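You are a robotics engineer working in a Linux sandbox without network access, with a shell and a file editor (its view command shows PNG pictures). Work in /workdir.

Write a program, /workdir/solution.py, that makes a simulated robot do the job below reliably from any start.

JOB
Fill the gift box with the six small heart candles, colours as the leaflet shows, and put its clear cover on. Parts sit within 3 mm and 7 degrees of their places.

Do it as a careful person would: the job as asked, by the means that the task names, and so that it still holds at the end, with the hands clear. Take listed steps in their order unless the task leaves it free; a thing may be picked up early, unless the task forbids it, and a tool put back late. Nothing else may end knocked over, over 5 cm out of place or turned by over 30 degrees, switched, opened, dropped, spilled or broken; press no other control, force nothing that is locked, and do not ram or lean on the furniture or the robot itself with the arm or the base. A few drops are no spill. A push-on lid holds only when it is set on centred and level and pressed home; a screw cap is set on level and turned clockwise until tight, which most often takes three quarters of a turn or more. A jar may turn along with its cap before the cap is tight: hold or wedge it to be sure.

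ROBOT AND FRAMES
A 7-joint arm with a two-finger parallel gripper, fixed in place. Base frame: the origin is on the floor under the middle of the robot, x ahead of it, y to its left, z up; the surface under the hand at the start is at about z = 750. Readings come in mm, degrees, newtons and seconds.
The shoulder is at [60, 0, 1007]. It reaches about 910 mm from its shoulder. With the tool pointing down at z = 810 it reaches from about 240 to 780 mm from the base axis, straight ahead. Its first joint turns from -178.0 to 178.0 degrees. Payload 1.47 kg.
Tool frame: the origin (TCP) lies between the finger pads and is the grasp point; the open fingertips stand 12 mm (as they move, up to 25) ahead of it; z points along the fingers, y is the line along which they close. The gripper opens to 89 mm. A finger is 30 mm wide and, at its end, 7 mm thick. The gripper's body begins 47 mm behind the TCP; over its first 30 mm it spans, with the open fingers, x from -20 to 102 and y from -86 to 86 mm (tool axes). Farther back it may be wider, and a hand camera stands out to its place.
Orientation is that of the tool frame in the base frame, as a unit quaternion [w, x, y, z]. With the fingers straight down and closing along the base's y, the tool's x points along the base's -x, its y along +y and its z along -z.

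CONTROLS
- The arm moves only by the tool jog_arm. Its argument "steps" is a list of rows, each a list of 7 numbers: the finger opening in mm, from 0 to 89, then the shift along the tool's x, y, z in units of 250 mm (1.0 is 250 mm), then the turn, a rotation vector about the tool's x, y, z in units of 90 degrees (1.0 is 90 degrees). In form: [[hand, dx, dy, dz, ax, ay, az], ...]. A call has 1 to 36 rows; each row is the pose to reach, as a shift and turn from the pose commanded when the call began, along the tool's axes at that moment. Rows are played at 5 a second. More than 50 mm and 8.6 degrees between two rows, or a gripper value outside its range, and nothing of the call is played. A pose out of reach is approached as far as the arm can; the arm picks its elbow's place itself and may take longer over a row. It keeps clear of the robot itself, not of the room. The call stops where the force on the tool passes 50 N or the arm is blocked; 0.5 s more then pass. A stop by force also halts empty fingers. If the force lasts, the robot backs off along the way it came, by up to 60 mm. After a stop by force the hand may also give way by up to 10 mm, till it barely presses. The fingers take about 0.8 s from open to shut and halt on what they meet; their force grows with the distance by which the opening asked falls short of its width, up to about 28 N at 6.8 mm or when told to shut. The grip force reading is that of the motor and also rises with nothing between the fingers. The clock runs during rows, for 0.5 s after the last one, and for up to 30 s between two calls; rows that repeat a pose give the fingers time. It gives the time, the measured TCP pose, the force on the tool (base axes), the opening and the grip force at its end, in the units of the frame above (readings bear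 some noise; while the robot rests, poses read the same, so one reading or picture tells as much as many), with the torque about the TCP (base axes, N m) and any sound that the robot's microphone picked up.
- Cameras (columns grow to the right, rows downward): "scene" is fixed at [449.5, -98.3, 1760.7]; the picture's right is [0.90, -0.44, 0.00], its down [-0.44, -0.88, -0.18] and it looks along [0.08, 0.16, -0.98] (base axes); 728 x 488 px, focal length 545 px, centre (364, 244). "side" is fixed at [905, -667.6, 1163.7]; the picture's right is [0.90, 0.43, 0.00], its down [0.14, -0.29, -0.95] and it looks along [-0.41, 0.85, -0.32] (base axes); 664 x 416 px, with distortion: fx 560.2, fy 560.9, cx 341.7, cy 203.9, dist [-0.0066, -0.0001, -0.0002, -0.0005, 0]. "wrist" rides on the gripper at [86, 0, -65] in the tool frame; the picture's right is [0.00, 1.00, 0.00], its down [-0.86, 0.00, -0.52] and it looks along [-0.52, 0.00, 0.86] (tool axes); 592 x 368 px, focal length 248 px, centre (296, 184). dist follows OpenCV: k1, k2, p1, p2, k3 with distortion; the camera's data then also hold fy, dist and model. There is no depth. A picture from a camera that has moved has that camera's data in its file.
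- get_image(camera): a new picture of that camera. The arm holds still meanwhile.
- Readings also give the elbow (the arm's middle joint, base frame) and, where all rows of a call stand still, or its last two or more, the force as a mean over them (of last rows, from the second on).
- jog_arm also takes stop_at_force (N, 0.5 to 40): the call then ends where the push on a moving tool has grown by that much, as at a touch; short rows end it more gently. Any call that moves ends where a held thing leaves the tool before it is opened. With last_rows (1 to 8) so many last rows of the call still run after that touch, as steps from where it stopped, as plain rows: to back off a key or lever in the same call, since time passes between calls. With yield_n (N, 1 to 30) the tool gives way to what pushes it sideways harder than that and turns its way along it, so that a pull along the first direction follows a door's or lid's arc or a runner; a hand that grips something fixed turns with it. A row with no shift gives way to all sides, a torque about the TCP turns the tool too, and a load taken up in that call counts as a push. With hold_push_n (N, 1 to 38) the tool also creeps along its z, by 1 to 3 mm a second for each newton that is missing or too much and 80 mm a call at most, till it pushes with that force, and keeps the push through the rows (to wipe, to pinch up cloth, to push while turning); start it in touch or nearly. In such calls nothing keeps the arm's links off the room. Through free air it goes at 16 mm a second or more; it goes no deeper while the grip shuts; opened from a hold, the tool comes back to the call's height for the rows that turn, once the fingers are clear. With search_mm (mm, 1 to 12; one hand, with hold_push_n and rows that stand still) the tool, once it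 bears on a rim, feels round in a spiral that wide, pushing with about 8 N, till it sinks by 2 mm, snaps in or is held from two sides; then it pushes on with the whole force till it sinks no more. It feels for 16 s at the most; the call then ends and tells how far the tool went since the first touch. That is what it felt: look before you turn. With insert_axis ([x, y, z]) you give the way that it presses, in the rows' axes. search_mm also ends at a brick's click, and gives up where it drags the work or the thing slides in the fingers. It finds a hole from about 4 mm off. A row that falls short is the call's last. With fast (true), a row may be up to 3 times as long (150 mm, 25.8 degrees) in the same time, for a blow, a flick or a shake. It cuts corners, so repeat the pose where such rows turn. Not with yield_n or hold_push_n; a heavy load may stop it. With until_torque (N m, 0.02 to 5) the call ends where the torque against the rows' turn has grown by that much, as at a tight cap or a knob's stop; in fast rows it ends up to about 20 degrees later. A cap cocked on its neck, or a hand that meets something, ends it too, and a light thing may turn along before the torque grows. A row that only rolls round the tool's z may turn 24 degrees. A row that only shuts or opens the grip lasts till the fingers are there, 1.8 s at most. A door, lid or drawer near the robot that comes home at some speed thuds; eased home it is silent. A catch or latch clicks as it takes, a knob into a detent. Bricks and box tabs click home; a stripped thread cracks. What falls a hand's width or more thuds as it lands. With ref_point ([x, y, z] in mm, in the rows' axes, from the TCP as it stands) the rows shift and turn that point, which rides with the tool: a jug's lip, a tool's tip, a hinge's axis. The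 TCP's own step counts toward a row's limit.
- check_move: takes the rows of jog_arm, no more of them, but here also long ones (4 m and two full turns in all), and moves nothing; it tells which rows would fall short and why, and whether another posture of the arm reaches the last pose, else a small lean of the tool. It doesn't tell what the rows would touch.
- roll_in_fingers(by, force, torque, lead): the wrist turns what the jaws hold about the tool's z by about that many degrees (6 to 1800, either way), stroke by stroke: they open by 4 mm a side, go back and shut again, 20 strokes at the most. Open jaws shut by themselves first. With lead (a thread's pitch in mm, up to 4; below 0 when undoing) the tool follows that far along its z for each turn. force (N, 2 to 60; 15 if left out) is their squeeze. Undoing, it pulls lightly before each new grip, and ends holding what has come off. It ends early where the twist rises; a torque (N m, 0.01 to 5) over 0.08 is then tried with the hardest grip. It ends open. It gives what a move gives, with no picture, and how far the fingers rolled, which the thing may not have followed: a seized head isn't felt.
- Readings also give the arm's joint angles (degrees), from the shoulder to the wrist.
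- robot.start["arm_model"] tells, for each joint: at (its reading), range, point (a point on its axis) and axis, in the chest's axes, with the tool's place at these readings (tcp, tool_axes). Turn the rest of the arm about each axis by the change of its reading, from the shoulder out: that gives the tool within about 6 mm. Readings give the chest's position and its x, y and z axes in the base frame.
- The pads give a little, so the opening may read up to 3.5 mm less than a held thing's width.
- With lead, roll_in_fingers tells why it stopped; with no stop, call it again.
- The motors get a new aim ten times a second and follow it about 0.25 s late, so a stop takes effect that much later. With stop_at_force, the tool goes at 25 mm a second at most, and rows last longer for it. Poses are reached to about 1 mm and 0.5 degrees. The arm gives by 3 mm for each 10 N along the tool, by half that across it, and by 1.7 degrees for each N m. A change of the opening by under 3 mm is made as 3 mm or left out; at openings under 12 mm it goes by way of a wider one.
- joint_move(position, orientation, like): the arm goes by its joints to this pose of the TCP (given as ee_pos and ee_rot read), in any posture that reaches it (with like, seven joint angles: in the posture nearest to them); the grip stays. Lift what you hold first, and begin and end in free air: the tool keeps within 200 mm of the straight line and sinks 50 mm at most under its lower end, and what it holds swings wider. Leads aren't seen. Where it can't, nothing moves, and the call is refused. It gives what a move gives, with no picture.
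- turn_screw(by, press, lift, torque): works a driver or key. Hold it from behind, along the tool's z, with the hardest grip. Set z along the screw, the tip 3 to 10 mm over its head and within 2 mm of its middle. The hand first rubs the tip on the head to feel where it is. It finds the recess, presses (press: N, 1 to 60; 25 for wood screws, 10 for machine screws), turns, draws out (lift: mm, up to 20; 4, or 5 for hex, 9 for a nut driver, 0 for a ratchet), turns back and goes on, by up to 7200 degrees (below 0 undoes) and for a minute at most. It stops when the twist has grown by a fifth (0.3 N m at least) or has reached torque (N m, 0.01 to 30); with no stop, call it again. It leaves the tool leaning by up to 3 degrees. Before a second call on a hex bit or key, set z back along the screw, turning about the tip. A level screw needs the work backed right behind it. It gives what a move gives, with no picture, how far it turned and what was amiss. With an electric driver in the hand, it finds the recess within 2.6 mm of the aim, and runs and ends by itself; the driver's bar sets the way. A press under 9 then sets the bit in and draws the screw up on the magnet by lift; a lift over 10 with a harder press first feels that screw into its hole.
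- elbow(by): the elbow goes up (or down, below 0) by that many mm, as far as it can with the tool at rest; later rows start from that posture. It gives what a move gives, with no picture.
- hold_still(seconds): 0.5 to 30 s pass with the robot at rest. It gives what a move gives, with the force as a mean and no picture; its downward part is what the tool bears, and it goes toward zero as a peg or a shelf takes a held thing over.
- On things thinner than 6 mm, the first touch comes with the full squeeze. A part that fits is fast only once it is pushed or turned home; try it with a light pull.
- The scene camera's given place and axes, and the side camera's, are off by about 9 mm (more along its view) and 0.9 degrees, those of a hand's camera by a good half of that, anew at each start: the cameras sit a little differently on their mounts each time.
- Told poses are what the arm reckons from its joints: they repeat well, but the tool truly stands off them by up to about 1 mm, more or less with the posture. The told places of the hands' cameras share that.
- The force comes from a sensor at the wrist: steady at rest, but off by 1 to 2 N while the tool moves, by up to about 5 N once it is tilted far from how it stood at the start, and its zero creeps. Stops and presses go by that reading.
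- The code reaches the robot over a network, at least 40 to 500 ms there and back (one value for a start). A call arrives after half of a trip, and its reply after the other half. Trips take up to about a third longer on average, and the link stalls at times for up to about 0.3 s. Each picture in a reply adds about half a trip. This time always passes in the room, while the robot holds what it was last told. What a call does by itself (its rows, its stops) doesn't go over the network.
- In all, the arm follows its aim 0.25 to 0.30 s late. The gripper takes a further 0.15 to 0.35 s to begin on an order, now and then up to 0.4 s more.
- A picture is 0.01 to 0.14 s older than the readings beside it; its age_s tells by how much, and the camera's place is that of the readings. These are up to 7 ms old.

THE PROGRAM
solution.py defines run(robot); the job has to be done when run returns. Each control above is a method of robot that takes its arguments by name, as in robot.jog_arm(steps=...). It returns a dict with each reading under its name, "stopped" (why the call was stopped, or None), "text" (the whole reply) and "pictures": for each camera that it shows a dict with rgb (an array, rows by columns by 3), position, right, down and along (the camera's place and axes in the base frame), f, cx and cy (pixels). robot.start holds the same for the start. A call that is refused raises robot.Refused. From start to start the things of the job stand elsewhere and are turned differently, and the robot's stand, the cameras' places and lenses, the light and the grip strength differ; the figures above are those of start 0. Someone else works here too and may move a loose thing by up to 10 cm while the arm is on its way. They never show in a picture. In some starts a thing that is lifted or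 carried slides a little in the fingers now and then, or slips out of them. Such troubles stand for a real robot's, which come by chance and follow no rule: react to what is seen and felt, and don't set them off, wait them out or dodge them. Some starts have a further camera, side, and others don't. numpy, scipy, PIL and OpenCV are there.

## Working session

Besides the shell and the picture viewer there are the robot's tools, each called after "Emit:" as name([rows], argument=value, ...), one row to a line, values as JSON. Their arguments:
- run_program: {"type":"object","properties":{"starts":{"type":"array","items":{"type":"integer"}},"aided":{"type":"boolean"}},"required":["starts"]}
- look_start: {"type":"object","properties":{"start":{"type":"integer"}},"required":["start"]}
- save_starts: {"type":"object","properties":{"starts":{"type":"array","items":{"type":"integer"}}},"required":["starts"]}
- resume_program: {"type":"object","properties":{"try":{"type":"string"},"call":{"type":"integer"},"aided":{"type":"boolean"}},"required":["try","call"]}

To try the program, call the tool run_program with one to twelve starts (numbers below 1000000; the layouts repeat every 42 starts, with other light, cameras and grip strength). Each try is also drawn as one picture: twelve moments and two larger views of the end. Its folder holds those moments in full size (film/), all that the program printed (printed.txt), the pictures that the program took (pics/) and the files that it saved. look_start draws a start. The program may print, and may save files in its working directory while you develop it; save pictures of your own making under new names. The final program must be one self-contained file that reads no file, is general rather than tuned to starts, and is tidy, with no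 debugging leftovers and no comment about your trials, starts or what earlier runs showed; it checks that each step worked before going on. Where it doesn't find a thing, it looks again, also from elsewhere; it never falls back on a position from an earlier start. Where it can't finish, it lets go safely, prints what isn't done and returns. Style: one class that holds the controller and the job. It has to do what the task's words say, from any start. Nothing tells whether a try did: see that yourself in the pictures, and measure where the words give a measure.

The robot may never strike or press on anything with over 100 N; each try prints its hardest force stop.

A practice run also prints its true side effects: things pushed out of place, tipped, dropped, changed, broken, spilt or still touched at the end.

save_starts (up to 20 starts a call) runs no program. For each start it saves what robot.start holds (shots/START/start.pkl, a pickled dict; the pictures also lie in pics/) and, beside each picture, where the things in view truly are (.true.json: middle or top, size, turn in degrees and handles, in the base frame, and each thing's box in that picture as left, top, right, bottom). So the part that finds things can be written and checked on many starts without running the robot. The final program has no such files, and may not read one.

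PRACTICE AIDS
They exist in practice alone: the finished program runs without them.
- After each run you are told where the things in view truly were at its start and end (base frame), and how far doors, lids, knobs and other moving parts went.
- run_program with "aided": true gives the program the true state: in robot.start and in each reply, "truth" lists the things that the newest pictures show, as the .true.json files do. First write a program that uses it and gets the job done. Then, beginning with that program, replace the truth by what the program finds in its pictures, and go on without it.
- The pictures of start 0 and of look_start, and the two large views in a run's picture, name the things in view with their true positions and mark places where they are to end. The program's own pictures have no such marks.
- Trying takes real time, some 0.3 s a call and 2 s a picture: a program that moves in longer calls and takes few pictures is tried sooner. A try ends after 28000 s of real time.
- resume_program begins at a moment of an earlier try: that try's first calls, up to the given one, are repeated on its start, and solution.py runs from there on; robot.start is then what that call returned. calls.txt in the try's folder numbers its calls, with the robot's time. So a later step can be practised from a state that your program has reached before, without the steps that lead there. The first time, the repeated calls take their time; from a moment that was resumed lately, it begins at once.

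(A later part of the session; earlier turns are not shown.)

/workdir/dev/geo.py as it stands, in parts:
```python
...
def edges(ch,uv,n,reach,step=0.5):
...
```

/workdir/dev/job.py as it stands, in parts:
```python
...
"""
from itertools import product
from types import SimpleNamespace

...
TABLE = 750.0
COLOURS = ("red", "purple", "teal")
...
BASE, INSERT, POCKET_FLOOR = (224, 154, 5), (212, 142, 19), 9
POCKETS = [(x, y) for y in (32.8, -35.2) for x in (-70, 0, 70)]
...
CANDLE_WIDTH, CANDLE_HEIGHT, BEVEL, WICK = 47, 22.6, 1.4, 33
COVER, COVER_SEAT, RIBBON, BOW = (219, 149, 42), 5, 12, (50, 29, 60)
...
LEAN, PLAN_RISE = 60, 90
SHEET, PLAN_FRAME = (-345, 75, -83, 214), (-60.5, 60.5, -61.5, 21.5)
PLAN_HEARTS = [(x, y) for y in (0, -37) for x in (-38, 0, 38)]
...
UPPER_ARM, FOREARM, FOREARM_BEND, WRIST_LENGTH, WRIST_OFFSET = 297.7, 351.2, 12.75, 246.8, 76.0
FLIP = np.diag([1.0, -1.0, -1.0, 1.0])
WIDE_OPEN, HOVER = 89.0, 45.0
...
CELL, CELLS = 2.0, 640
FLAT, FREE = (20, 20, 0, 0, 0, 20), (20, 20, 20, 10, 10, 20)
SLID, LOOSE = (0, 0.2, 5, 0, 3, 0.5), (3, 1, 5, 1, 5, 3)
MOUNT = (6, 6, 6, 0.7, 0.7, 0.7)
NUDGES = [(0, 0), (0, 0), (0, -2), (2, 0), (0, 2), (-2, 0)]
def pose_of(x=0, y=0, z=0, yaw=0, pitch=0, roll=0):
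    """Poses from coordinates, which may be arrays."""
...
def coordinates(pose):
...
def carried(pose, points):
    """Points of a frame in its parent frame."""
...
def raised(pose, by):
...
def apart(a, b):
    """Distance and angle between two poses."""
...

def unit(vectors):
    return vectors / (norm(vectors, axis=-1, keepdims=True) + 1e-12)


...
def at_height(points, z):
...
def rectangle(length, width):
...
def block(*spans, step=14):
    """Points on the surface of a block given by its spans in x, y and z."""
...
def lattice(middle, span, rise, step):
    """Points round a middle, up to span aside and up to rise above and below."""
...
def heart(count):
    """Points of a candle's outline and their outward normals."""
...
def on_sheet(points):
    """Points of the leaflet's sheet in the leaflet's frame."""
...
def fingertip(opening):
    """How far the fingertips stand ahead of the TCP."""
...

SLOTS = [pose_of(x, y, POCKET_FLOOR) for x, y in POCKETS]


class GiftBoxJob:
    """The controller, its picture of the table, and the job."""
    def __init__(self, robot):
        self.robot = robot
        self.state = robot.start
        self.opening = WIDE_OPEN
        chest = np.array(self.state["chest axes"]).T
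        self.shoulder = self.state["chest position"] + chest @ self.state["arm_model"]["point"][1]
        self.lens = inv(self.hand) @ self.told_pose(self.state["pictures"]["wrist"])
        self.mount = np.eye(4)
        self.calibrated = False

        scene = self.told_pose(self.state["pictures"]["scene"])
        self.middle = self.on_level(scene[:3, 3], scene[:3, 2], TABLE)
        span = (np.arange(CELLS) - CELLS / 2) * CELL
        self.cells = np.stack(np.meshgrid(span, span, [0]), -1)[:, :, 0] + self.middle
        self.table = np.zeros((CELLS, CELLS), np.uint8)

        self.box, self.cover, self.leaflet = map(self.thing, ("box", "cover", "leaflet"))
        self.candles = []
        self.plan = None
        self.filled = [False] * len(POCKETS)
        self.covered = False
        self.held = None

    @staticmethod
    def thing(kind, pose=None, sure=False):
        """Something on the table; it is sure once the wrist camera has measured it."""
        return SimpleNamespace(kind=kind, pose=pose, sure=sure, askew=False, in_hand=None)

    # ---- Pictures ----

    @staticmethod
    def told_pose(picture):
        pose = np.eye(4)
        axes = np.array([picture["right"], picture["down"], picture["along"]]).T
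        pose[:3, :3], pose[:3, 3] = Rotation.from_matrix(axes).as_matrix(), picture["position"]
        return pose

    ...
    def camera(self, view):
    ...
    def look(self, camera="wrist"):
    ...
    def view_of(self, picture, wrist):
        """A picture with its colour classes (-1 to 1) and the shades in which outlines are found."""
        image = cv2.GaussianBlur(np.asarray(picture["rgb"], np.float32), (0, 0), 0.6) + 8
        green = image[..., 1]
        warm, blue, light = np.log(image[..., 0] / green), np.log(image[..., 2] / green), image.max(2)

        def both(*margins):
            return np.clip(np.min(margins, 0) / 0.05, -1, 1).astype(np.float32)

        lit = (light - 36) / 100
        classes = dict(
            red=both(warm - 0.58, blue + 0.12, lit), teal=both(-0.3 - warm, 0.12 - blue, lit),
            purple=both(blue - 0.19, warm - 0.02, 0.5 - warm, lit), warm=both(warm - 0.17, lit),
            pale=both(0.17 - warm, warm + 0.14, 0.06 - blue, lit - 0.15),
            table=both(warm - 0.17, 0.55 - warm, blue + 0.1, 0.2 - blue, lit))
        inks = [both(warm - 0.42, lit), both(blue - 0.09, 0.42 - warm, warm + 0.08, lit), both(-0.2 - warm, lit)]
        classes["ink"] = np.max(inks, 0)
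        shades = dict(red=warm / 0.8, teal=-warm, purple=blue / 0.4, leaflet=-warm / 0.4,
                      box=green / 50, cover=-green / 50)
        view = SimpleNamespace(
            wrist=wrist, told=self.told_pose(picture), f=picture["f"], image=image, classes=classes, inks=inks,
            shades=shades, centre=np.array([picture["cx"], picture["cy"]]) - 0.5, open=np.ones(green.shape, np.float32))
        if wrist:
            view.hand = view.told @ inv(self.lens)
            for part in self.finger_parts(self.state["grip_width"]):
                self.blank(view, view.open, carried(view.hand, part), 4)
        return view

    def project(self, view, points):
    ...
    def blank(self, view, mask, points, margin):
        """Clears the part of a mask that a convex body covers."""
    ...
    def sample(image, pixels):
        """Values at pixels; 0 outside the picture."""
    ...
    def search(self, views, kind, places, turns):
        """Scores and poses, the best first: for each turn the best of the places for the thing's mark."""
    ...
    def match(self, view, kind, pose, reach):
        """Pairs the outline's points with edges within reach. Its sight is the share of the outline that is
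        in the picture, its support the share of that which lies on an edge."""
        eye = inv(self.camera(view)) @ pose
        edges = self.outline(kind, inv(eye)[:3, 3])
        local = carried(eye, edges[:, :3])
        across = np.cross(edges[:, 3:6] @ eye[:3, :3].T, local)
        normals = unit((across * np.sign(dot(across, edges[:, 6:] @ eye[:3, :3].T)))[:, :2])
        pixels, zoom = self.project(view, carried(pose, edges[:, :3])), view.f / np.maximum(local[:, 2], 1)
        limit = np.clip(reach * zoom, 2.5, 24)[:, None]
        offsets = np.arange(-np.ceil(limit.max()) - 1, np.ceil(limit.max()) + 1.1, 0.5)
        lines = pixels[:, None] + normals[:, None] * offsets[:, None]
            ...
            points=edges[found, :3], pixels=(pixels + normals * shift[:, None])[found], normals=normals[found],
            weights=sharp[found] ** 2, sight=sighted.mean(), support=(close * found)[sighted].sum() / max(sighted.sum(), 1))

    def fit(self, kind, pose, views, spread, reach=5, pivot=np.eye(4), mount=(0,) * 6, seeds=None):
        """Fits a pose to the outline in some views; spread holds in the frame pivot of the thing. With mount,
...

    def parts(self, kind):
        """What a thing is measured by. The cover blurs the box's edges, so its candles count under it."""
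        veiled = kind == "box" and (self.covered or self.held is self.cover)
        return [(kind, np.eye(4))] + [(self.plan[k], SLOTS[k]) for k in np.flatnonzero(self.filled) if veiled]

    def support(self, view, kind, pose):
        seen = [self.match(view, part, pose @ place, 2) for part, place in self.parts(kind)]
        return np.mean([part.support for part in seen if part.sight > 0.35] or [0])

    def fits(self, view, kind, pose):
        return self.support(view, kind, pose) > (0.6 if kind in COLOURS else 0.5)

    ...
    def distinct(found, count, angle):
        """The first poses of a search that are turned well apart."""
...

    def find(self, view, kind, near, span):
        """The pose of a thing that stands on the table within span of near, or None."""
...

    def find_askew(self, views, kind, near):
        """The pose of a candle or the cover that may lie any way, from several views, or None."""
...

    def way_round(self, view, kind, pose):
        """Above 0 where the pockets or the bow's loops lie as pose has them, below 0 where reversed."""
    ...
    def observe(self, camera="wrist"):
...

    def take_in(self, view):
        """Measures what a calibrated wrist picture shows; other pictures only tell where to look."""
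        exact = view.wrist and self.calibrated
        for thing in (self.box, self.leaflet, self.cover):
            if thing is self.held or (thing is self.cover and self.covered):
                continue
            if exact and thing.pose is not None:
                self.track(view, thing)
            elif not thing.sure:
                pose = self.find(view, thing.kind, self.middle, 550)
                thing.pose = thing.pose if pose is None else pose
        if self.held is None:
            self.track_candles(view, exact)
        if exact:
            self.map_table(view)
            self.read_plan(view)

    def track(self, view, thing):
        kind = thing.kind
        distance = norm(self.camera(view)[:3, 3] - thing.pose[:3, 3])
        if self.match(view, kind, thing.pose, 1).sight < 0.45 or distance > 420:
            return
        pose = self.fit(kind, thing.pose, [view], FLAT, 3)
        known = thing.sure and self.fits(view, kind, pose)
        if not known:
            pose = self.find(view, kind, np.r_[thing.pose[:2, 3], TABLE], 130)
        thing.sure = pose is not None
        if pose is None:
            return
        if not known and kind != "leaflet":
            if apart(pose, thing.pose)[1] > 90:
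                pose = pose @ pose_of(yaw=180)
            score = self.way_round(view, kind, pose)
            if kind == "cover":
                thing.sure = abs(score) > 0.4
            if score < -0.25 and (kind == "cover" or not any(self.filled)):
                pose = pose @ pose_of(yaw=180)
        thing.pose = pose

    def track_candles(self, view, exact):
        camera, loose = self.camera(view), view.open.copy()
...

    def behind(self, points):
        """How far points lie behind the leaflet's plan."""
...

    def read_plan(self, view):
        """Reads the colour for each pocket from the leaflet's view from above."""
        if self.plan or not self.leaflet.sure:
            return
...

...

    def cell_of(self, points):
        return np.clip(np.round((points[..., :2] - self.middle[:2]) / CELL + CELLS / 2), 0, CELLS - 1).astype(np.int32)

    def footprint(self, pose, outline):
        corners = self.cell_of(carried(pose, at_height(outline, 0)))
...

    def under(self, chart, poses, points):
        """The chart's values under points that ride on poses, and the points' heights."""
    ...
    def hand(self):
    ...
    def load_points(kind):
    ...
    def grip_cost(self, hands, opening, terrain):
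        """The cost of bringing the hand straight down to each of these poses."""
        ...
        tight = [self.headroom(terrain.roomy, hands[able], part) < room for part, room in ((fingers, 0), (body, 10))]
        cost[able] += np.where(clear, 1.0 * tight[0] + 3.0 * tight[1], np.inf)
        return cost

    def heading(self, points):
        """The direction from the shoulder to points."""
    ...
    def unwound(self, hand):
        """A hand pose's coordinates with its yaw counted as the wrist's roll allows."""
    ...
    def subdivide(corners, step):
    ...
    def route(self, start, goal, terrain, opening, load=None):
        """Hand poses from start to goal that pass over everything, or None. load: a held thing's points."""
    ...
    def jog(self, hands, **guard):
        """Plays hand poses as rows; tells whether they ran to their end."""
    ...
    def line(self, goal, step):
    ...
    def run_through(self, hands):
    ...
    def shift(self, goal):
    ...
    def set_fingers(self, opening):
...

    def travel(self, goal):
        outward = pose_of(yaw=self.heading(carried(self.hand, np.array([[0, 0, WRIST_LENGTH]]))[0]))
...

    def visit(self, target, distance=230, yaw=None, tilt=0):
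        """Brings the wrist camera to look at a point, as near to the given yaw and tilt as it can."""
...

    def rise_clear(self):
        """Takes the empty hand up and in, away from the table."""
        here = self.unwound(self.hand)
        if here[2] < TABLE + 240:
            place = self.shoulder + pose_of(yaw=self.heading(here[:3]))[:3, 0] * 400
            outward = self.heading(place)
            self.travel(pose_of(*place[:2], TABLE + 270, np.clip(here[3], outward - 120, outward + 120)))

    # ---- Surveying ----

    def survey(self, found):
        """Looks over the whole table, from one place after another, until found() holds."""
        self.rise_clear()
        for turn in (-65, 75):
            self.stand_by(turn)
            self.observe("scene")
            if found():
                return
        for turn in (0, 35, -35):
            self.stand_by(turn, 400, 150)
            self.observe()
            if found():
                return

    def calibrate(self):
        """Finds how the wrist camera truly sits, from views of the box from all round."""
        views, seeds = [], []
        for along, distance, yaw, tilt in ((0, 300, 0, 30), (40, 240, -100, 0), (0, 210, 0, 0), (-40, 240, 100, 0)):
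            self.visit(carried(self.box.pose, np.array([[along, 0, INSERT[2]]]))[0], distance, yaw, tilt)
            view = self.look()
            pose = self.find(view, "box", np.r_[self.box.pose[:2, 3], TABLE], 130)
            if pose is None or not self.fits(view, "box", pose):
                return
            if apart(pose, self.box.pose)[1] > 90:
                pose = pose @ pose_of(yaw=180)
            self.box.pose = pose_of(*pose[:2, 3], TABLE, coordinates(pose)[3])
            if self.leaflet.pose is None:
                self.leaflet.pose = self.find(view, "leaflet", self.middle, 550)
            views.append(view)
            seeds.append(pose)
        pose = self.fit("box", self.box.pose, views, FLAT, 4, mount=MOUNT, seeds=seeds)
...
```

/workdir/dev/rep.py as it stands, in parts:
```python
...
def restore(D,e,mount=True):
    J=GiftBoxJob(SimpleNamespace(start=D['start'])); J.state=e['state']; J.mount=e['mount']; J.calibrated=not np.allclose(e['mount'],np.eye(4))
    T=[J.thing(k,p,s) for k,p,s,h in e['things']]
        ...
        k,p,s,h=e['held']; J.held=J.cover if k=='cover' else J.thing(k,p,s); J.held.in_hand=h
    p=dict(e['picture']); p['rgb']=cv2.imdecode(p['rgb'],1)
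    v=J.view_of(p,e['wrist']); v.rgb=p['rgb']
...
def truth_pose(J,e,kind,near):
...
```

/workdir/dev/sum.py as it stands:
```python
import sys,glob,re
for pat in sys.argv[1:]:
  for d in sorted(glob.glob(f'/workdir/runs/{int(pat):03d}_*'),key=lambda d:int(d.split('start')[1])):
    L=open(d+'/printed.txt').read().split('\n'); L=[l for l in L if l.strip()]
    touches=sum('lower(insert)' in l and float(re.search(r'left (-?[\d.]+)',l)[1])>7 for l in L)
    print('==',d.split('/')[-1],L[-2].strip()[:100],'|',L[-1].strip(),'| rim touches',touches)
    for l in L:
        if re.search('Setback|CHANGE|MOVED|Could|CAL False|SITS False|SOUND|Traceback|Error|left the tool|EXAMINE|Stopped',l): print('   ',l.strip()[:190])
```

```bash
cd /workdir/dev && python sum.py 8 | cut -c1-220 | head -30; grep -n -B3 -A6 "left the tool" ../runs/017_start8/printed.txt ../runs/017_start9/printed.txt | cut -c1-230 | head -60
```

```text
== 008_start24 Stopped: there were too many setbacks. Not done: 5 candles and the cover. | calls 189 clock 291.9 cpu 14 | rim touches 0
    [26] jog_arm n=10 t=52.8 pos=[511.3, 125.3, 833.1] w=30.8 F=[0.0, -0.2, 0.1] q=[-12, 12, 28, 127, -9, 42, -61] stopped in row 7: the held thing left the tool; the commanded pose is
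    Setback with the red candle: the part slipped out of the fingers
    Setback with the purple candle: the part is not in the fingers as meant
    Setback with the purple candle: the part is not in the fingers as meant
    [103] jog_arm n=13 t=166.0 pos=[386.6, 131.3, 823.8] w=31.2 F=[0.1, -0.2, -0.4] q=[9, 0, 4, 142, 22, 51, 41] stopped in row 5: the held thing left the tool; the commanded pose is
    Setback with the purple candle: the part slipped out of the fingers
    [120] jog_arm n=3 t=197.8 pos=[335.7, 126.9, 812.3] w=31.2 F=[0.0, -0.1, -0.3] q=[16, -9, 6, 155, 10, 43, 29] stopped in row 3: the held thing left the tool; the commanded pose is
    Setback with the purple candle: the part slipped out of the fingers
    Setback with the purple candle: the part did not go into its place
    Setback with the purple candle: the part is not in the fingers as meant
    Setback with the purple candle: the part is not in the fingers as meant
    Setback with the purple candle: the part is not in the fingers as meant
    Stopped: there were too many setbacks. Not done: 5 candles and the cover.
../runs/017_start8/printed.txt-62-  hover purple[ 508.5  218.3    0.  -110.7    0.     0. ] err[ 0.5 -1.7  0. ] yaw0.3 tilt0
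../runs/017_start8/printed.txt-63-  [106] lower(pick) left -0.3 [-0.1  0.2]
../runs/017_start8/printed.txt-64-  held w 46.6 vs plan [-1.2  0.1  0.2 -0.4 -0.  -0. ]
../runs/017_start8/printed.txt:65:  [110] jog_arm n=13 t=166.7 pos=[586.4, 78.1, 841.7] w=31.1 F=[-0.2, 0.6, 0.2] q=[-129, -29, 133, 111, 27, 52, -21] stopped in row 7: the held thing left the tool; the commanded pose is 
../runs/017_start8/printed.txt-66-Setback with the purple candle: the part slipped out of the fingers
../runs/017_start8/printed.txt-67-  [113] MOVED small purple heart candle [562.0, 152.0, 762.0] -165.0 tilt 0
../runs/017_start8/printed.txt-68-[113] CHOOSE purple [ 561.8  150.4 -164.7] grip [110.   0.] stage None 0.1s
../runs/017_start8/printed.txt-69-  hover purple[ 562.   150.9    0.  -165.2    0.     0. ] err[-0.  -1.1  0. ] yaw-0.2 tilt0
../runs/017_start8/printed.txt-70-  [117] lower(pick) left 0.8 [-0.5  0.1]
../runs/017_start8/printed.txt-71-  held w 46.6 vs plan [-1.1 -0.5  0.6  0.5  0.2 -0.4]
--
../runs/017_start9/printed.txt-53-  hover teal[462.2 225.5   0.  -39.1   0.    0. ] err[ 1.2 -0.5  0. ] yaw1.9 tilt0
../runs/017_start9/printed.txt-54-  [98] lower(pick) left 0.1 [-0.3  0.4]
../runs/017_start9/printed.txt-55-  held w 46.7 vs plan [ 0.6 -1.4 -0.6 -1.8 -0.1  0. ]
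../runs/017_start9/printed.txt:56:  [102] jog_arm n=9 t=201.4 pos=[578.8, 68.1, 824.2] w=31.2 F=[-0.1, 0.0, 0.4] q=[4, 21, 4, 115, -2, 44, -38] stopped in row 9: the held thing left the tool; the commanded pose is 
../runs/017_start9/printed.txt-57-Setback with the teal candle: the part slipped out of the fingers
../runs/017_start9/printed.txt-58-  [105] MOVED small teal heart candle [559.0, 84.0, 781.0] -45.0 tilt 0
../runs/017_start9/printed.txt-59-Setback with the teal candle: the teal candle is out of reach
../runs/017_start9/printed.txt-60-Setback with the teal candle: the teal candle is out of reach
../runs/017_start9/printed.txt-61-Setback with the teal candle: the teal candle is out of reach
../runs/017_start9/printed.txt-62-Setback with the teal candle: the teal candle is out of reach
```

```bash
cd /workdir/dev && grep -n -i "left the tool\|slipped\|Setback" ../runs/00[3-8]_*/printed.txt | cut -c1-230 | head -30; cat t3.py | head -40
```

```text
../runs/007_start24/printed.txt:75:go 2 t 1.5 clock 83.9 err [-0.5 -0.6 -0.8] [-0.12  0.22 -0.03] stopped in row 2: the held thing left the tool; the commanded pose is now the measured one F [-0.2, -0.1, 0.2] w 29.6 0.1 [57.4, 38.
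../runs/008_start24/printed.txt:31:  [26] jog_arm n=10 t=52.8 pos=[511.3, 125.3, 833.1] w=30.8 F=[0.0, -0.2, 0.1] q=[-12, 12, 28, 127, -9, 42, -61] stopped in row 7: the held thing left the tool; the commanded pose is 
../runs/008_start24/printed.txt:32:Setback with the red candle: the part slipped out of the fingers
../runs/008_start24/printed.txt:85:Setback with the purple candle: the part is not in the fingers as meant
../runs/008_start24/printed.txt:96:Setback with the purple candle: the part is not in the fingers as meant
../runs/008_start24/printed.txt:111:  [103] jog_arm n=13 t=166.0 pos=[386.6, 131.3, 823.8] w=31.2 F=[0.1, -0.2, -0.4] q=[9, 0, 4, 142, 22, 51, 41] stopped in row 5: the held thing left the tool; the commanded pose is 
../runs/008_start24/printed.txt:112:Setback with the purple candle: the part slipped out of the fingers
../runs/008_start24/printed.txt:129:  [120] jog_arm n=3 t=197.8 pos=[335.7, 126.9, 812.3] w=31.2 F=[0.0, -0.1, -0.3] q=[16, -9, 6, 155, 10, 43, 29] stopped in row 3: the held thing left the tool; the commanded pose is 
../runs/008_start24/printed.txt:130:Setback with the purple candle: the part slipped out of the fingers
../runs/008_start24/printed.txt:164:Setback with the purple candle: the part did not go into its place
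../runs/008_start24/printed.txt:180:Setback with the purple candle: the part is not in the fingers as meant
../runs/008_start24/printed.txt:193:Setback with the purple candle: the part is not in the fingers as meant
../runs/008_start24/printed.txt:204:Setback with the purple candle: the part is not in the fingers as meant
../runs/008_start24/printed.txt:207:Stopped: there were too many setbacks. Not done: 5 candles and the cover.
from rep import *
def full(J,v,kind,pose,K=2,reach=3):
    E=J.outline(kind,(inv(pose)@J.camera(v))[:3,3]); u=J.project(v,carried(pose,E[:,:3])); m=J.match(v,kind,pose,reach)
    im=cv2.resize(v.rgb,None,fx=K,fy=K,interpolation=cv2.INTER_CUBIC)
    for p in u: cv2.circle(im,tuple(np.round((p+.5)*K-.5).astype(int)),1,(255,255,0),-1)
    for p in m.pixels: cv2.circle(im,tuple(np.round((p+.5)*K-.5).astype(int)),1,(0,255,0),-1)
    return im
if __name__=='__main__':
  ims=[]
  for r,n in (('009_start3',43),('009_start3',46),('009_start0',140),('009_start2',667)):
    D=load(r); e=at(D,n); J,v=restore(D,e)
    p=J.fit('box',J.box.pose,[v],FLAT,3); ims.append(full(J,v,'box',p)[:, 100:-100])
  montage(ims,2,'v/a.png')
```

```bash
cd /workdir/dev && cp job.py job_v2.py && python - <<'E'
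s=open('job.py').read()
def rep(a,b,n=1):
    global s
    assert s.count(a)==n,(s.count(a),a)
    s=s.replace(a,b)
def between(a,b,new):
    global s
    i=s.index(a); j=s.index(b,i)
    s=s[:i]+new+s[j:]

rep('''from itertools import product
''','''from contextlib import suppress
from copy import copy
from itertools import product
''')
rep('''def unit(vectors):''','''def within(a, b, distance, angle):
    return all(np.less(apart(a, b), (distance, angle)))


def lean_of(pose):
    """The angle between a pose's z and the upright."""
    return np.degrees(np.arccos(np.clip(pose[2, 2], -1, 1)))


def unit(vectors):''')
rep('''SLOTS = [pose_of(x, y, POCKET_FLOOR) for x, y in POCKETS]


''','')
rep('''        self.robot = robot
''','''        self.robot = robot
        self.troubles = RuntimeError, robot.Refused
''')
between('''        self.candles = []
''','''    # ---- Pictures ----''','''        self.candles, self.held = [], None
        self.pockets, self.seat = [], self.place("cover", 0, 0, COVER_SEAT)

    @staticmethod
    def thing(kind, pose=None):
        """Something loose. It is sure once the wrist camera has measured it, askew if not flat on the table."""
        return SimpleNamespace(kind=kind, pose=pose, sure=False, askew=False, seen_from=None, in_hand=None)

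    @staticmethod
    def place(kind, *position):
        """Where a part belongs, in the box's frame."""
        return SimpleNamespace(kind=kind, pose=pose_of(*position), filled=False)

    def goal(self, place):
        return self.box.pose @ place.pose

    @property
    def filled(self):
        return [pocket for pocket in self.pockets if pocket.filled]

    @staticmethod
    def name(kind):
        return f"{kind} candle" if kind in COLOURS else kind

''')
rep('''            wrist=wrist, told=self.told_pose(picture), f=picture["f"], image=image, classes=classes, inks=inks,
            shades=shades, centre=np.array([picture["cx"], picture["cy"]]) - 0.5, open=np.ones(green.shape, np.float32))''',
'''            wrist=wrist, told=self.told_pose(picture), f=picture["f"], image=image, classes=classes, inks=inks,
            shades=shades, centre=np.array([picture["cx"], picture["cy"]]) - 0.5, open=np.ones_like(green))''')
rep('''        edges = self.outline(kind, inv(eye)[:3, 3])
''','''        edges = self.outline(kind, inv(eye)[:3, 3])
        if kind in COLOURS and self.calibrated:
            # What is sunk in a pocket ends at the insert's top.
            points = carried(pose, edges[:, :3])
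            edges[:, 2] += np.maximum(TABLE + INSERT[2] - points[:, 2], 0) * self.over_box(points)
''')
rep('''            weights=sharp[found] ** 2, sight=sighted.mean(), support=(close * found)[sighted].sum() / max(sighted.sum(), 1))''',
'''            weights=sharp[found] ** 2, sight=sighted.mean(),
            support=(close * found)[sighted].sum() / max(sighted.sum(), 1))''')
between('''    def parts(self, kind):''','''    def fits(self''','''    def parts(self, kind):
        """What a thing is measured by. The cover blurs the box's edges, so a full box's candles count too."""
        inside = self.pockets if kind == "box" and len(self.filled) == len(POCKETS) else []
        return [(kind, np.eye(4))] + [(pocket.kind, pocket.pose) for pocket in inside]

    def support(self, view, kind, pose):
        seen = [self.match(view, part, pose @ place, 2) for part, place in self.parts(kind)]
        return np.mean([part.support for part in seen if part.sight > 0.25] or [0])

''')
between('''    def find(self, view''','''    def find_askew''','''    def find(self, view, kind, near, span, rough=False):
        """The pose of a thing that stands on the table within span of near, or None. Only in a rough search
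        may its outline fail to fit."""
        step, turn = (3, 12) if kind in COLOURS else (5, 4) if kind == "cover" else (7, 6)
        mark = self.mark(kind)[0]
        turns = pose_of(yaw=np.arange(0, 180 if kind in ("box", "cover") else 360, turn))
        found = self.search([view], kind, lattice(np.r_[near[:2], TABLE] + mark, span, 0, step), turns)
        poses = []
        for pose in self.distinct(found, 3 if kind in COLOURS else 1, 70):
            turns = pose_of(yaw=coordinates(pose)[3] + turn * np.linspace(-1, 1, 5))
            score, pose = self.search([view], kind, lattice(pose[:3, 3] + mark, step, 0, step / 2), turns)[0]
            if score > (0.62 if kind == "leaflet" else 0.45):
                fitted = self.fit(kind, pose, [view], FREE if rough and kind == "box" else FLAT, 4)
                poses += [fitted] if self.fits(view, kind, fitted) else [pose] if rough else []
        return max(poses, key=lambda pose: self.support(view, kind, pose), default=None)

''')
between('''    def take_in(self, view):''','''    def behind(self''','''    def take_in(self, view):
        """Measures what a calibrated wrist picture shows; other pictures only tell where to look."""
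        exact = view.wrist and self.calibrated
        for thing in (self.box, self.leaflet, self.cover):
            if thing is self.held or thing.askew or (thing is self.cover and self.seat.filled):
                continue
            if exact and thing.pose is not None:
                self.track(view, thing)
            elif not thing.sure:
                pose = self.find(view, thing.kind, self.middle, 550, rough=True)
                thing.pose = thing.pose if pose is None else pose
        if self.held is None:
            self.track_candles(view, exact)
        if exact:
            self.map_table(view)
            self.read_plan(view)

    def track(self, view, thing):
        """Follows the box, the leaflet or the cover."""
        kind, sight = thing.kind, self.match(view, thing.kind, thing.pose, 1).sight
        if sight < 0.25 or norm(self.camera(view)[:3, 3] - thing.pose[:3, 3]) > 420:
            return
        pose = self.fit(kind, thing.pose, [view], FLAT if sight > 0.45 else SHIFTED, 3)
        if thing.sure and self.fits(view, kind, pose):
            thing.pose = pose
        elif sight > 0.45:
            pose = self.find(view, kind, thing.pose[:3, 3], 130, rough=kind == "cover")
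            thing.sure = False
            if pose is not None and kind != "leaflet":
                pose = self.turned_like(pose, thing.pose)
                score = self.way_round(view, kind, pose)
                if score < -0.25 and (kind == "cover" or not self.filled):
                    pose = pose @ pose_of(yaw=180)
            if pose is not None and kind != "cover":
                thing.pose, thing.sure = pose, True
            elif pose is not None and abs(score) > 0.4 and self.fits(view, kind, pose):
                self.enter(thing, pose, view)
            elif pose is not None:
                thing.pose = pose

    @staticmethod
    def turned_like(pose, other):
        """The pose or its half turn, whichever is nearer to the other."""
        return pose if apart(pose, other)[1] < 90 else pose @ pose_of(yaw=180)

    def enter(self, thing, pose, view):
        """Notes a part's pose as flat on the table; it is sure once a view from another side agrees."""
        side = unit(self.camera(view)[:3, 3] - pose[:3, 3])
        blocked = self.over_box(carried(pose, self.load_points(thing.kind))).any()
        if thing.seen_from is None or blocked or not within(pose, thing.pose, 4.5, 9):
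            thing.sure, thing.seen_from = False, side
        elif norm(side - thing.seen_from) > 0.35:
            thing.sure = True
        thing.pose = pose

    @staticmethod
    def doubt(thing):
        thing.sure, thing.askew, thing.seen_from = False, False, None

    def over_box(self, points):
        return (abs(carried(inv(self.box.pose), points)[:, :2]) < np.divide(INSERT[:2], 2)).all(1)

    def unclaimed(self, view, colour, candles, margin):
        """The part of a view where a colour belongs neither to these candles nor to anything but a candle."""
        bodies = [carried(candle.pose, self.solids(colour)[0]) for candle in candles if candle.kind == colour]
        bodies += [carried(self.goal(pocket), self.solids(colour)[0])
                   for pocket in self.filled if pocket.kind == colour]
        if self.leaflet.pose is not None:
            bodies.append(carried(self.leaflet.pose, on_sheet(list(product(SHEET[:2], SHEET[2:])))))
        if self.cover.pose is not None and colour == "red":
            bodies.append(carried(self.cover.pose, block((-30, 30), (-18, 18), (COVER[2], BOW[2]))))
        mask = view.open.copy()
        for body in bodies:
            self.blank(view, mask, body, margin)
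        return mask

    def track_candles(self, view, exact):
        """Drops the loose candles that are gone and notes each patch of wax."""
        for candle in list(self.candles):
            pixels = self.project(view, carried(candle.pose, at_height(heart(12)[0] * 0.6, 12)))
            if exact and self.sample(view.open, pixels).min() > 0.99:
                if self.sample(view.classes[candle.kind], pixels).mean() < 0:
                    self.forget(candle)

        camera, (rows, columns) = self.camera(view), np.indices(view.open.shape)
        rays = np.dstack([(columns - view.centre[0]) / view.f, (rows - view.centre[1]) / view.f,
                          np.ones(rows.shape)]) @ camera[:3, :3].T
        depth = (camera[2, 3] - TABLE - 12) / np.maximum(-rays[..., 2], 1e-3)
        near = depth * norm(rays, axis=2) < (450 if exact else 1800)
        for colour in COLOURS:
            loose = self.unclaimed(view, colour, [candle for candle in self.candles if candle.askew], 3 if exact else 8)
            mask = np.uint8(view.classes[colour] * loose * near > 0)
            mask = cv2.morphologyEx(mask, cv2.MORPH_CLOSE, np.ones((5, 5)))
            radius = cv2.distanceTransform(np.pad(mask, 1), cv2.DIST_L2, 3)[1:-1, 1:-1] * depth / view.f
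            while radius.max() > 12:
                at = np.unravel_index(radius.argmax(), radius.shape)
                spot = camera[:3, 3] + rays[at] * depth[at] - (0, 0, 12)
                self.blank(view, radius, spot + block((-28, 28), (-28, 28), (0, 24), step=60), 1)
                self.note_candle(view, colour, spot, exact)

    def note_candle(self, view, colour, spot, exact):
        """Enters a patch of wax in the list of loose candles."""
        ring = spot + heart(24)[0] * 2.2
        ground = np.maximum(view.classes["table"], view.classes["pale"]) * view.open
        if self.sample(ground, self.project(view, ring)).mean() < 0.1 or self.behind(spot) > 70:
            return
        pose = self.find(view, colour, spot, 12, rough=not exact)
        gaps = [norm(candle.pose[:2, 3] - spot[:2]) if candle.kind == colour else np.inf for candle in self.candles]
        if min(gaps, default=np.inf) < (32 if exact else 45):
            candle = self.candles[np.argmin(gaps)]
        else:
            candle = self.thing(colour, pose_of(*spot) if pose is None else pose)
            self.candles.append(candle)
        if exact and not candle.askew:
            if pose is not None:
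                self.enter(candle, pose, view)
            elif self.match(view, colour, candle.pose, 1).sight > 0.95:
                candle.sure = False

    def forget(self, candle):
        self.candles = [other for other in self.candles if other is not candle]

    def known(self, kind):
        return [thing for thing in (self.box, self.cover, *self.candles)
                if thing.kind == kind and thing.pose is not None]

''')
between('''        if self.plan or not self.leaflet.sure:''','''    def cell_of(''','''        if self.pockets or not self.leaflet.sure:
            return
        spots = np.array([on_sheet(rectangle(7, 7) + middle) for middle in PLAN_HEARTS])
        pixels = self.project(view, carried(self.leaflet.pose, spots))
        scores = np.array([self.sample(ink * view.open, pixels).mean(1) for ink in view.inks])
        if scores.max(0).min() > 0.4:
            plan = [COLOURS[k] for k in scores.argmax(0)]
            self.pockets = [self.place(colour, x, y, POCKET_FLOOR) for colour, (x, y) in zip(plan, POCKETS)]
            print("The leaflet shows", ", ".join(plan[:3]), "behind", ", ".join(plan[3:]))

    @staticmethod
    def solids(kind):
        """The corners of the convex bodies that make up a thing."""
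        if kind in COLOURS:
            prisms = [(heart(24)[0], CANDLE_HEIGHT), (rectangle(14, 14), WICK)]
        else:
            prisms = [(rectangle(*size[:2]), size[2]) for size in ((BASE, INSERT) if kind == "box" else (COVER, BOW))]
        return [np.vstack([at_height(outline, 0), at_height(outline, height)]) for outline, height in prisms]

''')
between('''    def footprint(self''','''    def under(self''','''    def footprint(self, points):
        return cv2.fillConvexPoly(np.zeros((CELLS, CELLS), np.uint8), cv2.convexHull(self.cell_of(points)), 1)

    def map_table(self, view):
        """Marks where the table's top is seen, or lies under a known thing."""
        shown = self.sample(view.classes["table"] * view.open, self.project(view, self.cells)) > 0
        self.table |= shown & (norm(self.cells - self.camera(view)[:3, 3], axis=2) < 650)
        for thing in (self.box, self.cover, *self.candles):
            if (thing.sure or thing.seen_from is not None) and thing is not self.held:
                size = dict(box=BASE, cover=COVER).get(thing.kind, (CANDLE_WIDTH,) * 2)
                self.table |= self.footprint(carried(thing.pose, at_height(rectangle(size[0] + 24, size[1] + 24), 0)))

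    def terrain(self, without=None):
        """Heights of all that the hand must keep off: a close map and one with room to spare."""
        heights, clutter = np.zeros((CELLS, CELLS), np.float32), np.zeros_like(self.table)
        disc = cv2.getStructuringElement(cv2.MORPH_ELLIPSE, (15, 15))
        table, behind = cv2.morphologyEx(self.table, cv2.MORPH_OPEN, disc), self.behind(self.cells)
        if table.any():
            clutter = self.footprint(self.cells[table > 0]) & (1 - table) & (behind > -120)
        if self.leaflet.pose is not None:
            sheet = self.footprint(carried(self.leaflet.pose, at_height(list(product(SHEET[:2], (-45, 200))), 0)))
            ramp = (behind - on_sheet([(0, -PLAN_RISE)])[0, 1] + 2) * np.tan(np.radians(LEAN))
            heights = np.float32(np.maximum(sheet * ramp, (behind > 125) * 700))
            clutter &= 1 - cv2.dilate(sheet, disc, iterations=2)
        heights = np.maximum(heights, cv2.morphologyEx(clutter, cv2.MORPH_OPEN, disc) * np.float32(150))

        things = [(thing.kind, thing.pose) for thing in (self.box, self.cover, *self.candles)
                  if thing.pose is not None and thing is not without]
        for kind, pose in things + [(pocket.kind, self.goal(pocket)) for pocket in self.filled]:
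            for solid in self.solids(kind):
                corners = carried(pose, solid)
                heights = np.maximum(heights, self.footprint(corners) * np.float32(corners[:, 2].max() - TABLE))
        close, roomy = cv2.dilate(heights, np.ones((3, 3))), cv2.dilate(heights, disc)
        return SimpleNamespace(close=close, roomy=roomy, table=cv2.erode(table, disc))

''')
rep('''FLAT, FREE = (20, 20, 0, 0, 0, 20), (20, 20, 20, 10, 10, 20)''','''FLAT, SHIFTED, FREE = (20, 20, 0, 0, 0, 20), (1, 1, 0, 0, 0, 0.5), (20, 20, 20, 10, 10, 20)''')
rep('''        cost[able] += np.where(clear, 1.0 * tight[0] + 3.0 * tight[1], np.inf)
''','''        slant = np.degrees(np.arcsin(abs(hands[able][:, 2, 1])))
        cost[able] += np.where(clear & (slant < 20), tight[0] + 3.0 * tight[1] + (slant / 8) ** 2, np.inf)
''')
rep('''                self.held = None
                raise RuntimeError("the part slipped out of the fingers")
            if self.state["stopped"]:
                return False
        return True
''','''                self.lose()
            if self.state["stopped"]:
                return False
        return True

    def lose(self):
        """Notes that the held thing has fallen, so that it is looked for under the hand."""
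        thing, self.held = self.held, None
        x, y, _, yaw = coordinates(self.hand @ thing.in_hand)[:4]
        thing.pose = pose_of(x, y, TABLE, yaw)
        self.doubt(thing)
        if thing is not self.cover:
            self.candles.append(thing)
        raise RuntimeError("it slipped out of the fingers")
''')
between('''    def travel(self, goal):''','''    def visit(self''','''    def cross(self, goal):
        """Goes over everything to a pose."""
        opening = max(self.opening, self.state["grip_width"])
        hands = self.route(self.hand, goal, self.terrain(self.held), opening, self.load())
        if hands is None:
            raise RuntimeError("there is no clear way for the arm")
        self.run_through(list(hands[1:]))

    def travel(self, goal):
        """Crosses to a pose, after setting right an arm that has twisted or dropped its elbow."""
        if not self.held and abs(self.state["joint angles"][2]) > 75:
            self.rise_clear()
            self.stand_by()
        outward = pose_of(yaw=self.heading(carried(self.hand, np.array([[0, 0, WRIST_LENGTH]]))[0]))
        if abs((self.state["elbow"] - self.shoulder) @ outward[:3, 1]) > 110:
            self.state = self.robot.elbow(by=200)
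        self.cross(goal)

    def stand_by(self, turn=0, radius=480, roll=0):
        """Goes by the joints to a pose high over the table's front, turned aside from its middle."""
        outward = self.heading(self.middle) + turn
        spot = self.shoulder + pose_of(yaw=outward)[:3, 0] * radius
        tool = pose_of(*spot[:2], TABLE + 270, outward + roll) @ FLIP
        turn = np.roll(Rotation.from_matrix(tool[:3, :3]).as_quat(), 1)
        self.state = self.robot.joint_move(position=tool[:3, 3].tolist(), orientation=turn.tolist(),
                                           like=[float(outward), 0.0, 0.0, 110.0, 0.0, 75.0, float(-roll)])

''')
i=s.index('    def rise_clear(self):')
s=s[:i]+'''    def rise_clear(self):
        """Takes the empty hand up and in, away from the table."""
        here = self.unwound(self.hand)
        if here[2] < TABLE + 240:
            outward = self.heading(here[:3])
            spot = self.shoulder + pose_of(yaw=outward)[:3, 0] * 420
            self.cross(pose_of(*spot[:2], TABLE + 270, np.clip(here[3], outward - 120, outward + 120)))

    # ---- Surveying ----

    def survey(self, found):
        """Looks over the whole table, from one place after another, until found() holds."""
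        self.rise_clear()
        for camera, *stand in (("scene", -65, 330), ("scene", 75, 330),
                               ("wrist", 0, 400, 150), ("wrist", 35, 400, 150), ("wrist", -35, 400, 150)):
            self.stand_by(*stand)
            self.observe(camera)
            if found():
                break
        self.stand_by()

    def calibrate(self):
        """Finds how the wrist camera truly sits, from views of the box from all round."""
        views, seeds = [], []
        for along, distance, yaw, tilt in ((0, 300, 0, 30), (40, 240, -100, 0), (0, 210, 0, 0), (-40, 240, 100, 0)):
            self.visit(carried(self.box.pose, np.array([[along, 0, INSERT[2]]]))[0], distance, yaw, tilt)
            view = self.look()
            pose = self.find(view, "box", self.box.pose[:3, 3], 130, rough=True)
            if pose is None or not self.fits(view, "box", pose):
                return
            pose = self.turned_like(pose, self.box.pose)
            self.box.pose = pose_of(*pose[:2, 3], TABLE, coordinates(pose)[3])
            if self.leaflet.pose is None:
                self.leaflet.pose = self.find(view, "leaflet", self.middle, 550, rough=True)
            views.append(view)
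            seeds.append(pose)
        pose = self.fit("box", self.box.pose, views, FLAT, 4, mount=MOUNT, seeds=seeds)
        if not all(self.fits(view, "box", pose) for view in views):
            self.mount = np.eye(4)
            return
        if sum(self.way_round(view, "box", pose) for view in views) < 0:
            pose = pose @ pose_of(yaw=180)
        self.box.pose, self.box.sure, self.calibrated = pose, True, True
        for view in views:
            self.take_in(view)

    def prepare(self):
        """Finds the parts, calibrates the wrist camera and reads the leaflet."""
        for _ in range(3):
            self.survey(lambda: self.box.pose is not None and self.leaflet.pose is not None)
            if self.box.pose is not None:
                self.calibrate()
            if self.calibrated:
                break
        else:
            raise RuntimeError("the box could not be found and measured")
        for yaw in (0, -50, 50, 0):
            if not self.pockets and self.leaflet.pose is not None:
                self.visit(carried(self.leaflet.pose, on_sheet([(0, -18)]))[0], 280, yaw, 40)
                self.observe()
            if not self.pockets and not self.leaflet.sure:
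                self.survey(lambda: self.leaflet.pose is not None)
        if not self.pockets:
            raise RuntimeError("the leaflet could not be read")

    def confirm(self, thing, twist=0):
        """Looks at a thing from near by and from several sides, until its pose is sure."""
        here, views = self.unwound(self.hand)[3] - self.heading(self.hand[:3, 3]), []
        for yaw in sorted(twist + np.array([-110, 0, 110]), key=lambda yaw: abs(yaw - here)):
            self.visit(thing.pose[:3, 3] + (0, 0, 20), 200 if thing.kind in COLOURS else 270, yaw)
            views.append(copy(self.observe()))
            if thing.sure or not any(other is thing for other in self.known(thing.kind)):
                return
        if thing is self.box:
            return
        if thing is not self.cover:
            for view in views:
                view.open = self.unclaimed(view, thing.kind, [candle for candle in self.candles if candle.sure], 1)
        pose = self.find_askew(views, thing.kind, thing.pose[:3, 3])
        if pose is None:
            return self.forget(thing)
        thing.pose = self.turned_like(pose, thing.pose) if thing is self.cover else pose
        thing.sure = thing.askew = True
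        for other in self.known(thing.kind):
            if not other.sure and norm(other.pose[:2, 3] - pose[:2, 3]) < CANDLE_WIDTH:
                self.forget(other)

    def locate(self, kind):
        """The measured things of a kind; those in doubt are looked at, those missing are looked for."""
        wanted = sum(pocket.kind == kind and not pocket.filled for pocket in self.pockets) or 1

        def sure():
            return [thing for thing in self.known(kind) if thing.sure]

        for attempt in range(3):
            for twist in (0, 35, -35, 0):
                doubtful = [thing for thing in self.known(kind) if not thing.sure]
                if doubtful and len(sure()) < wanted:
                    self.confirm(min(doubtful, key=lambda thing: apart(thing.pose, self.hand)[0]), twist)
            if len(sure()) >= (1 if attempt else wanted):
                return sure()
            if attempt < 2:
                self.survey(lambda: len(self.known(kind)) >= wanted)
        raise RuntimeError(f"no {self.name(kind)} could be found")

    # ---- Choosing grips ----

    @staticmethod
    def grips(kind, rough):
        """Hand poses in a thing's frame, with their widths, their costs and what they add for a final fit.
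        Rough grips come from all round and may go deep."""
        if kind == "cover":
            turns, depths = range(-135, 181, 45), [0]
        elif rough:
            turns, depths = range(-165, 181, 15), [0, 8]
        else:
            turns, depths = [side + aside for side in (-90, 90) for aside in range(-40, 41, 10)], [0]
        found = []
        for turn, tilt, depth in product(turns, range(-20, 56, 5), depths):
            pose, level = pose_of(yaw=turn, pitch=-tilt), pose_of(yaw=turn)[:3, :3]
            askew = abs(abs(turn) - 90)
            if kind == "cover":
                width, lowest, contact = {0: 50, 45: 46, 90: 28}[askew], COVER[2] + 2.5, np.array([0, 2.0, 0])
                cost, final = askew / 22, np.inf if askew == 45 else askew / 5
            else:
                outline = heart(180)[0] @ level
                ends = [outline[side * outline[:, 1] > (side * outline[:, 1]).max() - 0.5].mean(0) for side in (1, -1)]
                width, lowest, contact = CANDLE_WIDTH, 13 - min(abs(tilt) / 15, 1.3) - depth, level @ np.mean(ends, 0)
                cost, final = min((askew / 25) ** 2, 3) + (max(depths) - depth) / 4, 0.3 * (turn < 0)
            tip = fingertip(width)
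            pose[:2, 3] = (contact - pose[:3, :3] @ (-np.clip(tilt / 3, -7, 7), 0, 5 - tip))[:2]
            pose[2, 3] = lowest - min((pose[:3, :3] @ (x, 0, -tip))[2] for x in (-15, 15))
            found.append((pose, width, cost + abs(tilt) / 8 + (tilt / 30) ** 2, final))
        return [np.array(column) for column in zip(*found)]

    @staticmethod
    def handled(thing):
        """The pose by which a thing is gripped. The hand rights it by 70 degrees at most; it topples the rest."""
        middle, axis = pose_of(z=CANDLE_HEIGHT / 2), unit(np.cross(thing.pose[2, :3], (0, 0, -1)))
        turn = np.eye(4)
        turn[:3, :3] = Rotation.from_rotvec(axis * max(lean_of(thing.pose) - 70, 0), degrees=True).as_matrix()
        return thing.pose @ middle @ turn @ inv(middle)

    def resting_places(self, kind, terrain, near):
        """Free poses on the table for a thing, the nearest first."""
        spots = self.cells[::20, ::20].reshape(-1, 3)
        spots = spots[terrain.table[::20, ::20].ravel() > 0]
        spots = spots[np.argsort(norm(spots - near, axis=1))]
        poses = pose_of(*spots.T[..., None], np.arange(0, 360, 20)).reshape(-1, 4, 4)
        points = self.load_points(kind) * (1.05 if kind == "cover" else 1.6)
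        taken = (terrain.roomy > 0) | (terrain.table == 0)
        return poses[~self.under(taken, poses, points)[0].any(1)][:900]

    def choose(self, things, goal):
        """The best thing and grip for a goal, with a place to rest it on between if no grip serves both ends.
        What lies askew comes first and is always laid flat."""
        things = [thing for thing in things if thing.askew] or things
        kind, rough, options = things[0].kind, things[0].askew, []
        grips, widths, costs, finals = self.grips(kind, rough)
        wide, narrow = widths.max() + 14, widths.max() + 6
        for thing in things:
            terrain, pose = self.terrain(thing), self.handled(thing)
            taking = costs + self.grip_cost(pose @ grips, wide, terrain)
            fitting = finals + self.grip_cost(goal @ grips, narrow, terrain)
            direct = taking + fitting + (np.inf if rough else 0)
            options += [(direct[k], thing, k, None, terrain) for k in np.argsort(direct)[:10]]
            rests = self.resting_places(kind, terrain, pose[:3, 3]) if direct.min() > 6 else []
            if len(rests):
                first, second = np.argsort(taking)[:12], np.argsort(costs + fitting)[:6]
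                leaving = taking[first] + self.grip_cost(rests[:, None] @ grips[first], wide, terrain)
                again = (costs + fitting)[second] + self.grip_cost(rests[:, None] @ grips[second], wide, terrain)
                way = norm(rests[:, :3, 3] - pose[:3, 3], axis=1) / 200
                total = leaving + (np.minimum(again.min(1), 20 if rough else np.inf) + way + 5)[:, None]
                for rest, k in zip(*np.unravel_index(np.argsort(total, None)[:30], total.shape)):
                    options.append((total[rest, k], thing, first[k], rests[rest], terrain))
        for cost, thing, k, rest, terrain in sorted(options, key=lambda option: option[0]):
            ends = [raised(end @ grips[k], HOVER) for end in (self.handled(thing), goal if rest is None else rest)]
            load = carried(inv(grips[k]), self.load_points(kind))
            if np.isfinite(cost) and self.route(*ends, terrain, widths[k], load) is not None:
                if self.route(self.hand, ends[0], self.terrain(), wide) is not None:
                    return SimpleNamespace(thing=thing, pose=grips[k], width=widths[k], opening=wide, rest=rest)
        raise RuntimeError("it is out of reach")

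    # ---- Handling ----

    def approach(self, grip):
        """Brings the open hand over a thing; tells whether it still lies there."""
        thing, expected = grip.thing, grip.thing.pose
        self.opening = grip.opening
        self.travel(raised(self.handled(thing) @ grip.pose, HOVER))
        view = self.observe()
        if not any(other is thing and other.sure for other in self.known(thing.kind)):
            return False
        if thing.askew:
            pose = self.fit(thing.kind, expected, [view], SETTLED, 4)
            there = self.support(view, thing.kind, pose) > 0.3
        else:
            pose, there = thing.pose, self.fits(view, thing.kind, thing.pose)
        if not there:
            self.doubt(thing)
        return there and within(pose, expected, 5, 8)

    def pick(self, grip):
        thing, pose = grip.thing, self.handled(grip.thing)
        slack = 2 if thing.askew else 1
        self.shift(raised(pose @ grip.pose, 28))
        if self.lower(pose @ grip.pose, 6) > 2.5 * slack:
            raise RuntimeError("the fingers met something on their way down")
        self.set_fingers(grip.width - 16)
        if abs(self.state["grip_width"] - grip.width) > 4 * slack:
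            raise RuntimeError("the fingers did not close on it")
        if not thing.askew:
            view = self.look()
            pose = self.fit(thing.kind, pose, [view], FLAT)
            if grip.rest is None and not self.fits(view, thing.kind, pose):
                raise RuntimeError("it is not in the fingers as meant")
        thing.in_hand, self.held = inv(self.hand) @ pose, thing
        self.forget(thing)
        self.shift(raised(self.hand, 25 * slack))

    def held_pose(self, view, trust):
        """How the held thing lies in the fingers: the least change that explains the picture. trust is the
        lead that its last pose is given."""
        thing, grip = self.held, inv(self.held.in_hand)
        pivot = pose_of(*carried(grip, np.array([[0, 0, -18.0]]))[0], coordinates(grip)[3])
        poses = [view.hand @ thing.in_hand]
        for spread in (SLID, LOOSE):
            fitted = [self.fit(thing.kind, raised(poses[0], -by), [view], spread, 5, pivot) for by in (0, 5, 10)]
            poses.append(max(fitted, key=lambda pose: self.support(view, thing.kind, pose)))
        scores = np.array([self.support(view, thing.kind, pose) for pose in poses])
        if scores.max() < 0.6:
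            raise RuntimeError("it has shifted too far in the fingers")
        pose = poses[np.argmax(scores + trust * np.array([1, 0.5, 0]))]
        thing.in_hand = inv(view.hand) @ pose
        return pose

    def release(self):
        thing, self.held = self.held, None
        thing.pose = self.hand @ thing.in_hand
        self.doubt(thing)
        self.set_fingers(self.state["grip_width"] + 7)
        self.shift(raised(self.hand, HOVER))

    def put_down(self, rest):
        """Sets the held thing on the table."""
        thing = self.held
        self.travel(raised(rest, HOVER) @ inv(thing.in_hand))
        self.lower(raised(rest, -12) @ inv(thing.in_hand), 4)
        self.release()
        thing.pose = rest
        if thing is not self.cover:
            self.candles.append(thing)
        self.observe()

    def insert(self, place):
        """Lines the held thing up over its place and seats it, with a nudge aside after each touch on the rim."""
        depth, touches = INSERT[2] - place.pose[2, 3], 0
        self.travel(raised(self.goal(place), depth + 18) @ inv(self.held.in_hand))
        for _ in range(16):
            view = self.observe()
            if not self.box.sure:
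                self.confirm(self.box)
                self.travel(raised(self.goal(place), depth + 18) @ inv(self.held.in_hand))
                continue
            goal = self.goal(place) @ pose_of(*NUDGES[touches])
            pose = self.held_pose(view, 0.08 if touches else 0.24)
            grasp = inv(pose) @ self.hand
            aside, angle = norm(pose[:2, 3] - goal[:2, 3]), apart(pose, goal)[1]
            if aside > 10 or angle > 10:
                self.travel(raised(goal, depth + 18) @ grasp)
            elif aside > 3 or angle > 3 or pose[2, 3] > goal[2, 3] + depth + 13:
                self.shift(raised(goal, max(pose[2, 3] - goal[2, 3], depth + 9)) @ grasp)
                self.shift(raised(goal, depth + 8) @ grasp)
            else:
                self.shift(raised(goal, depth + 4) @ grasp)
                if self.lower(raised(goal, -3) @ grasp, 3, 2) - 3 < depth / 2 - 1:
                    return self.release()
                self.shift(raised(self.hand, 8))
                touches += 1
                if touches == len(NUDGES):
                    break
        raise RuntimeError("it did not go into its place")

    def sits(self, view, place):
        pose = self.fit(place.kind, self.goal(place), [view], FLAT, 3)
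        return self.box.sure and self.fits(view, place.kind, pose) and within(pose, self.goal(place), 2.6, 6)

    def verify(self, places):
        """Looks whether the parts sit in these places; one that is not seen to counts as loose again."""
        view = self.observe()
        for yaw in (None, -70, 70, "done"):
            places = [place for place in places if not self.sits(view, place)]
            if places and yaw != "done":
                self.visit(np.mean([self.goal(place)[:3, 3] for place in places], 0), 220, yaw)
                view = self.observe()
        for place in places:
            print(f"The {self.name(place.kind)} is not seen to sit in its place.")
            place.filled = False
            if place is not self.seat:
                self.candles.append(self.thing(place.kind, self.goal(place)))

    def let_go(self):
        """Puts down whatever is held, on a free place if one is in reach, and lifts the open hand."""
        if self.held:
            terrain, grip = self.terrain(self.held), inv(self.held.in_hand)
            rests = self.resting_places(self.held.kind, terrain, self.hand[:3, 3])
            cost = self.grip_cost(rests @ grip, self.state["grip_width"] + 7, terrain)
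            cost += norm(rests[:, :3, 3] - self.hand[:3, 3], axis=1) / 100
            for k in np.argsort(cost)[:3]:
                with suppress(*self.troubles):
                    if self.held and np.isfinite(cost[k]):
                        self.put_down(rests[k])
        with suppress(*self.troubles):
            if self.held:
                self.lower(raised(self.hand, TABLE + 25 - self.hand[2, 3]), 4)
                self.release()
        with suppress(*self.troubles):
            self.set_fingers(max(self.state["grip_width"] + 8, self.opening))
            self.jog(self.line(raised(self.hand, max(TABLE + 120 - self.hand[2, 3], 5)), 20))

    # ---- The job ----

    def advance(self, place):
        """Takes a part one step toward its place: into it, or to where it can be gripped for it."""
        self.locate("box")
        things = self.locate(place.kind)
        for thing in things:
            if within(thing.pose, self.goal(place), 2.6, 6):
                place.filled = True
                return self.forget(thing)
        grip = self.choose(things, self.goal(place))
        if not self.approach(grip):
            return
        self.pick(grip)
        if grip.rest is not None:
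            return self.put_down(grip.rest)
        self.insert(place)
        place.filled = True
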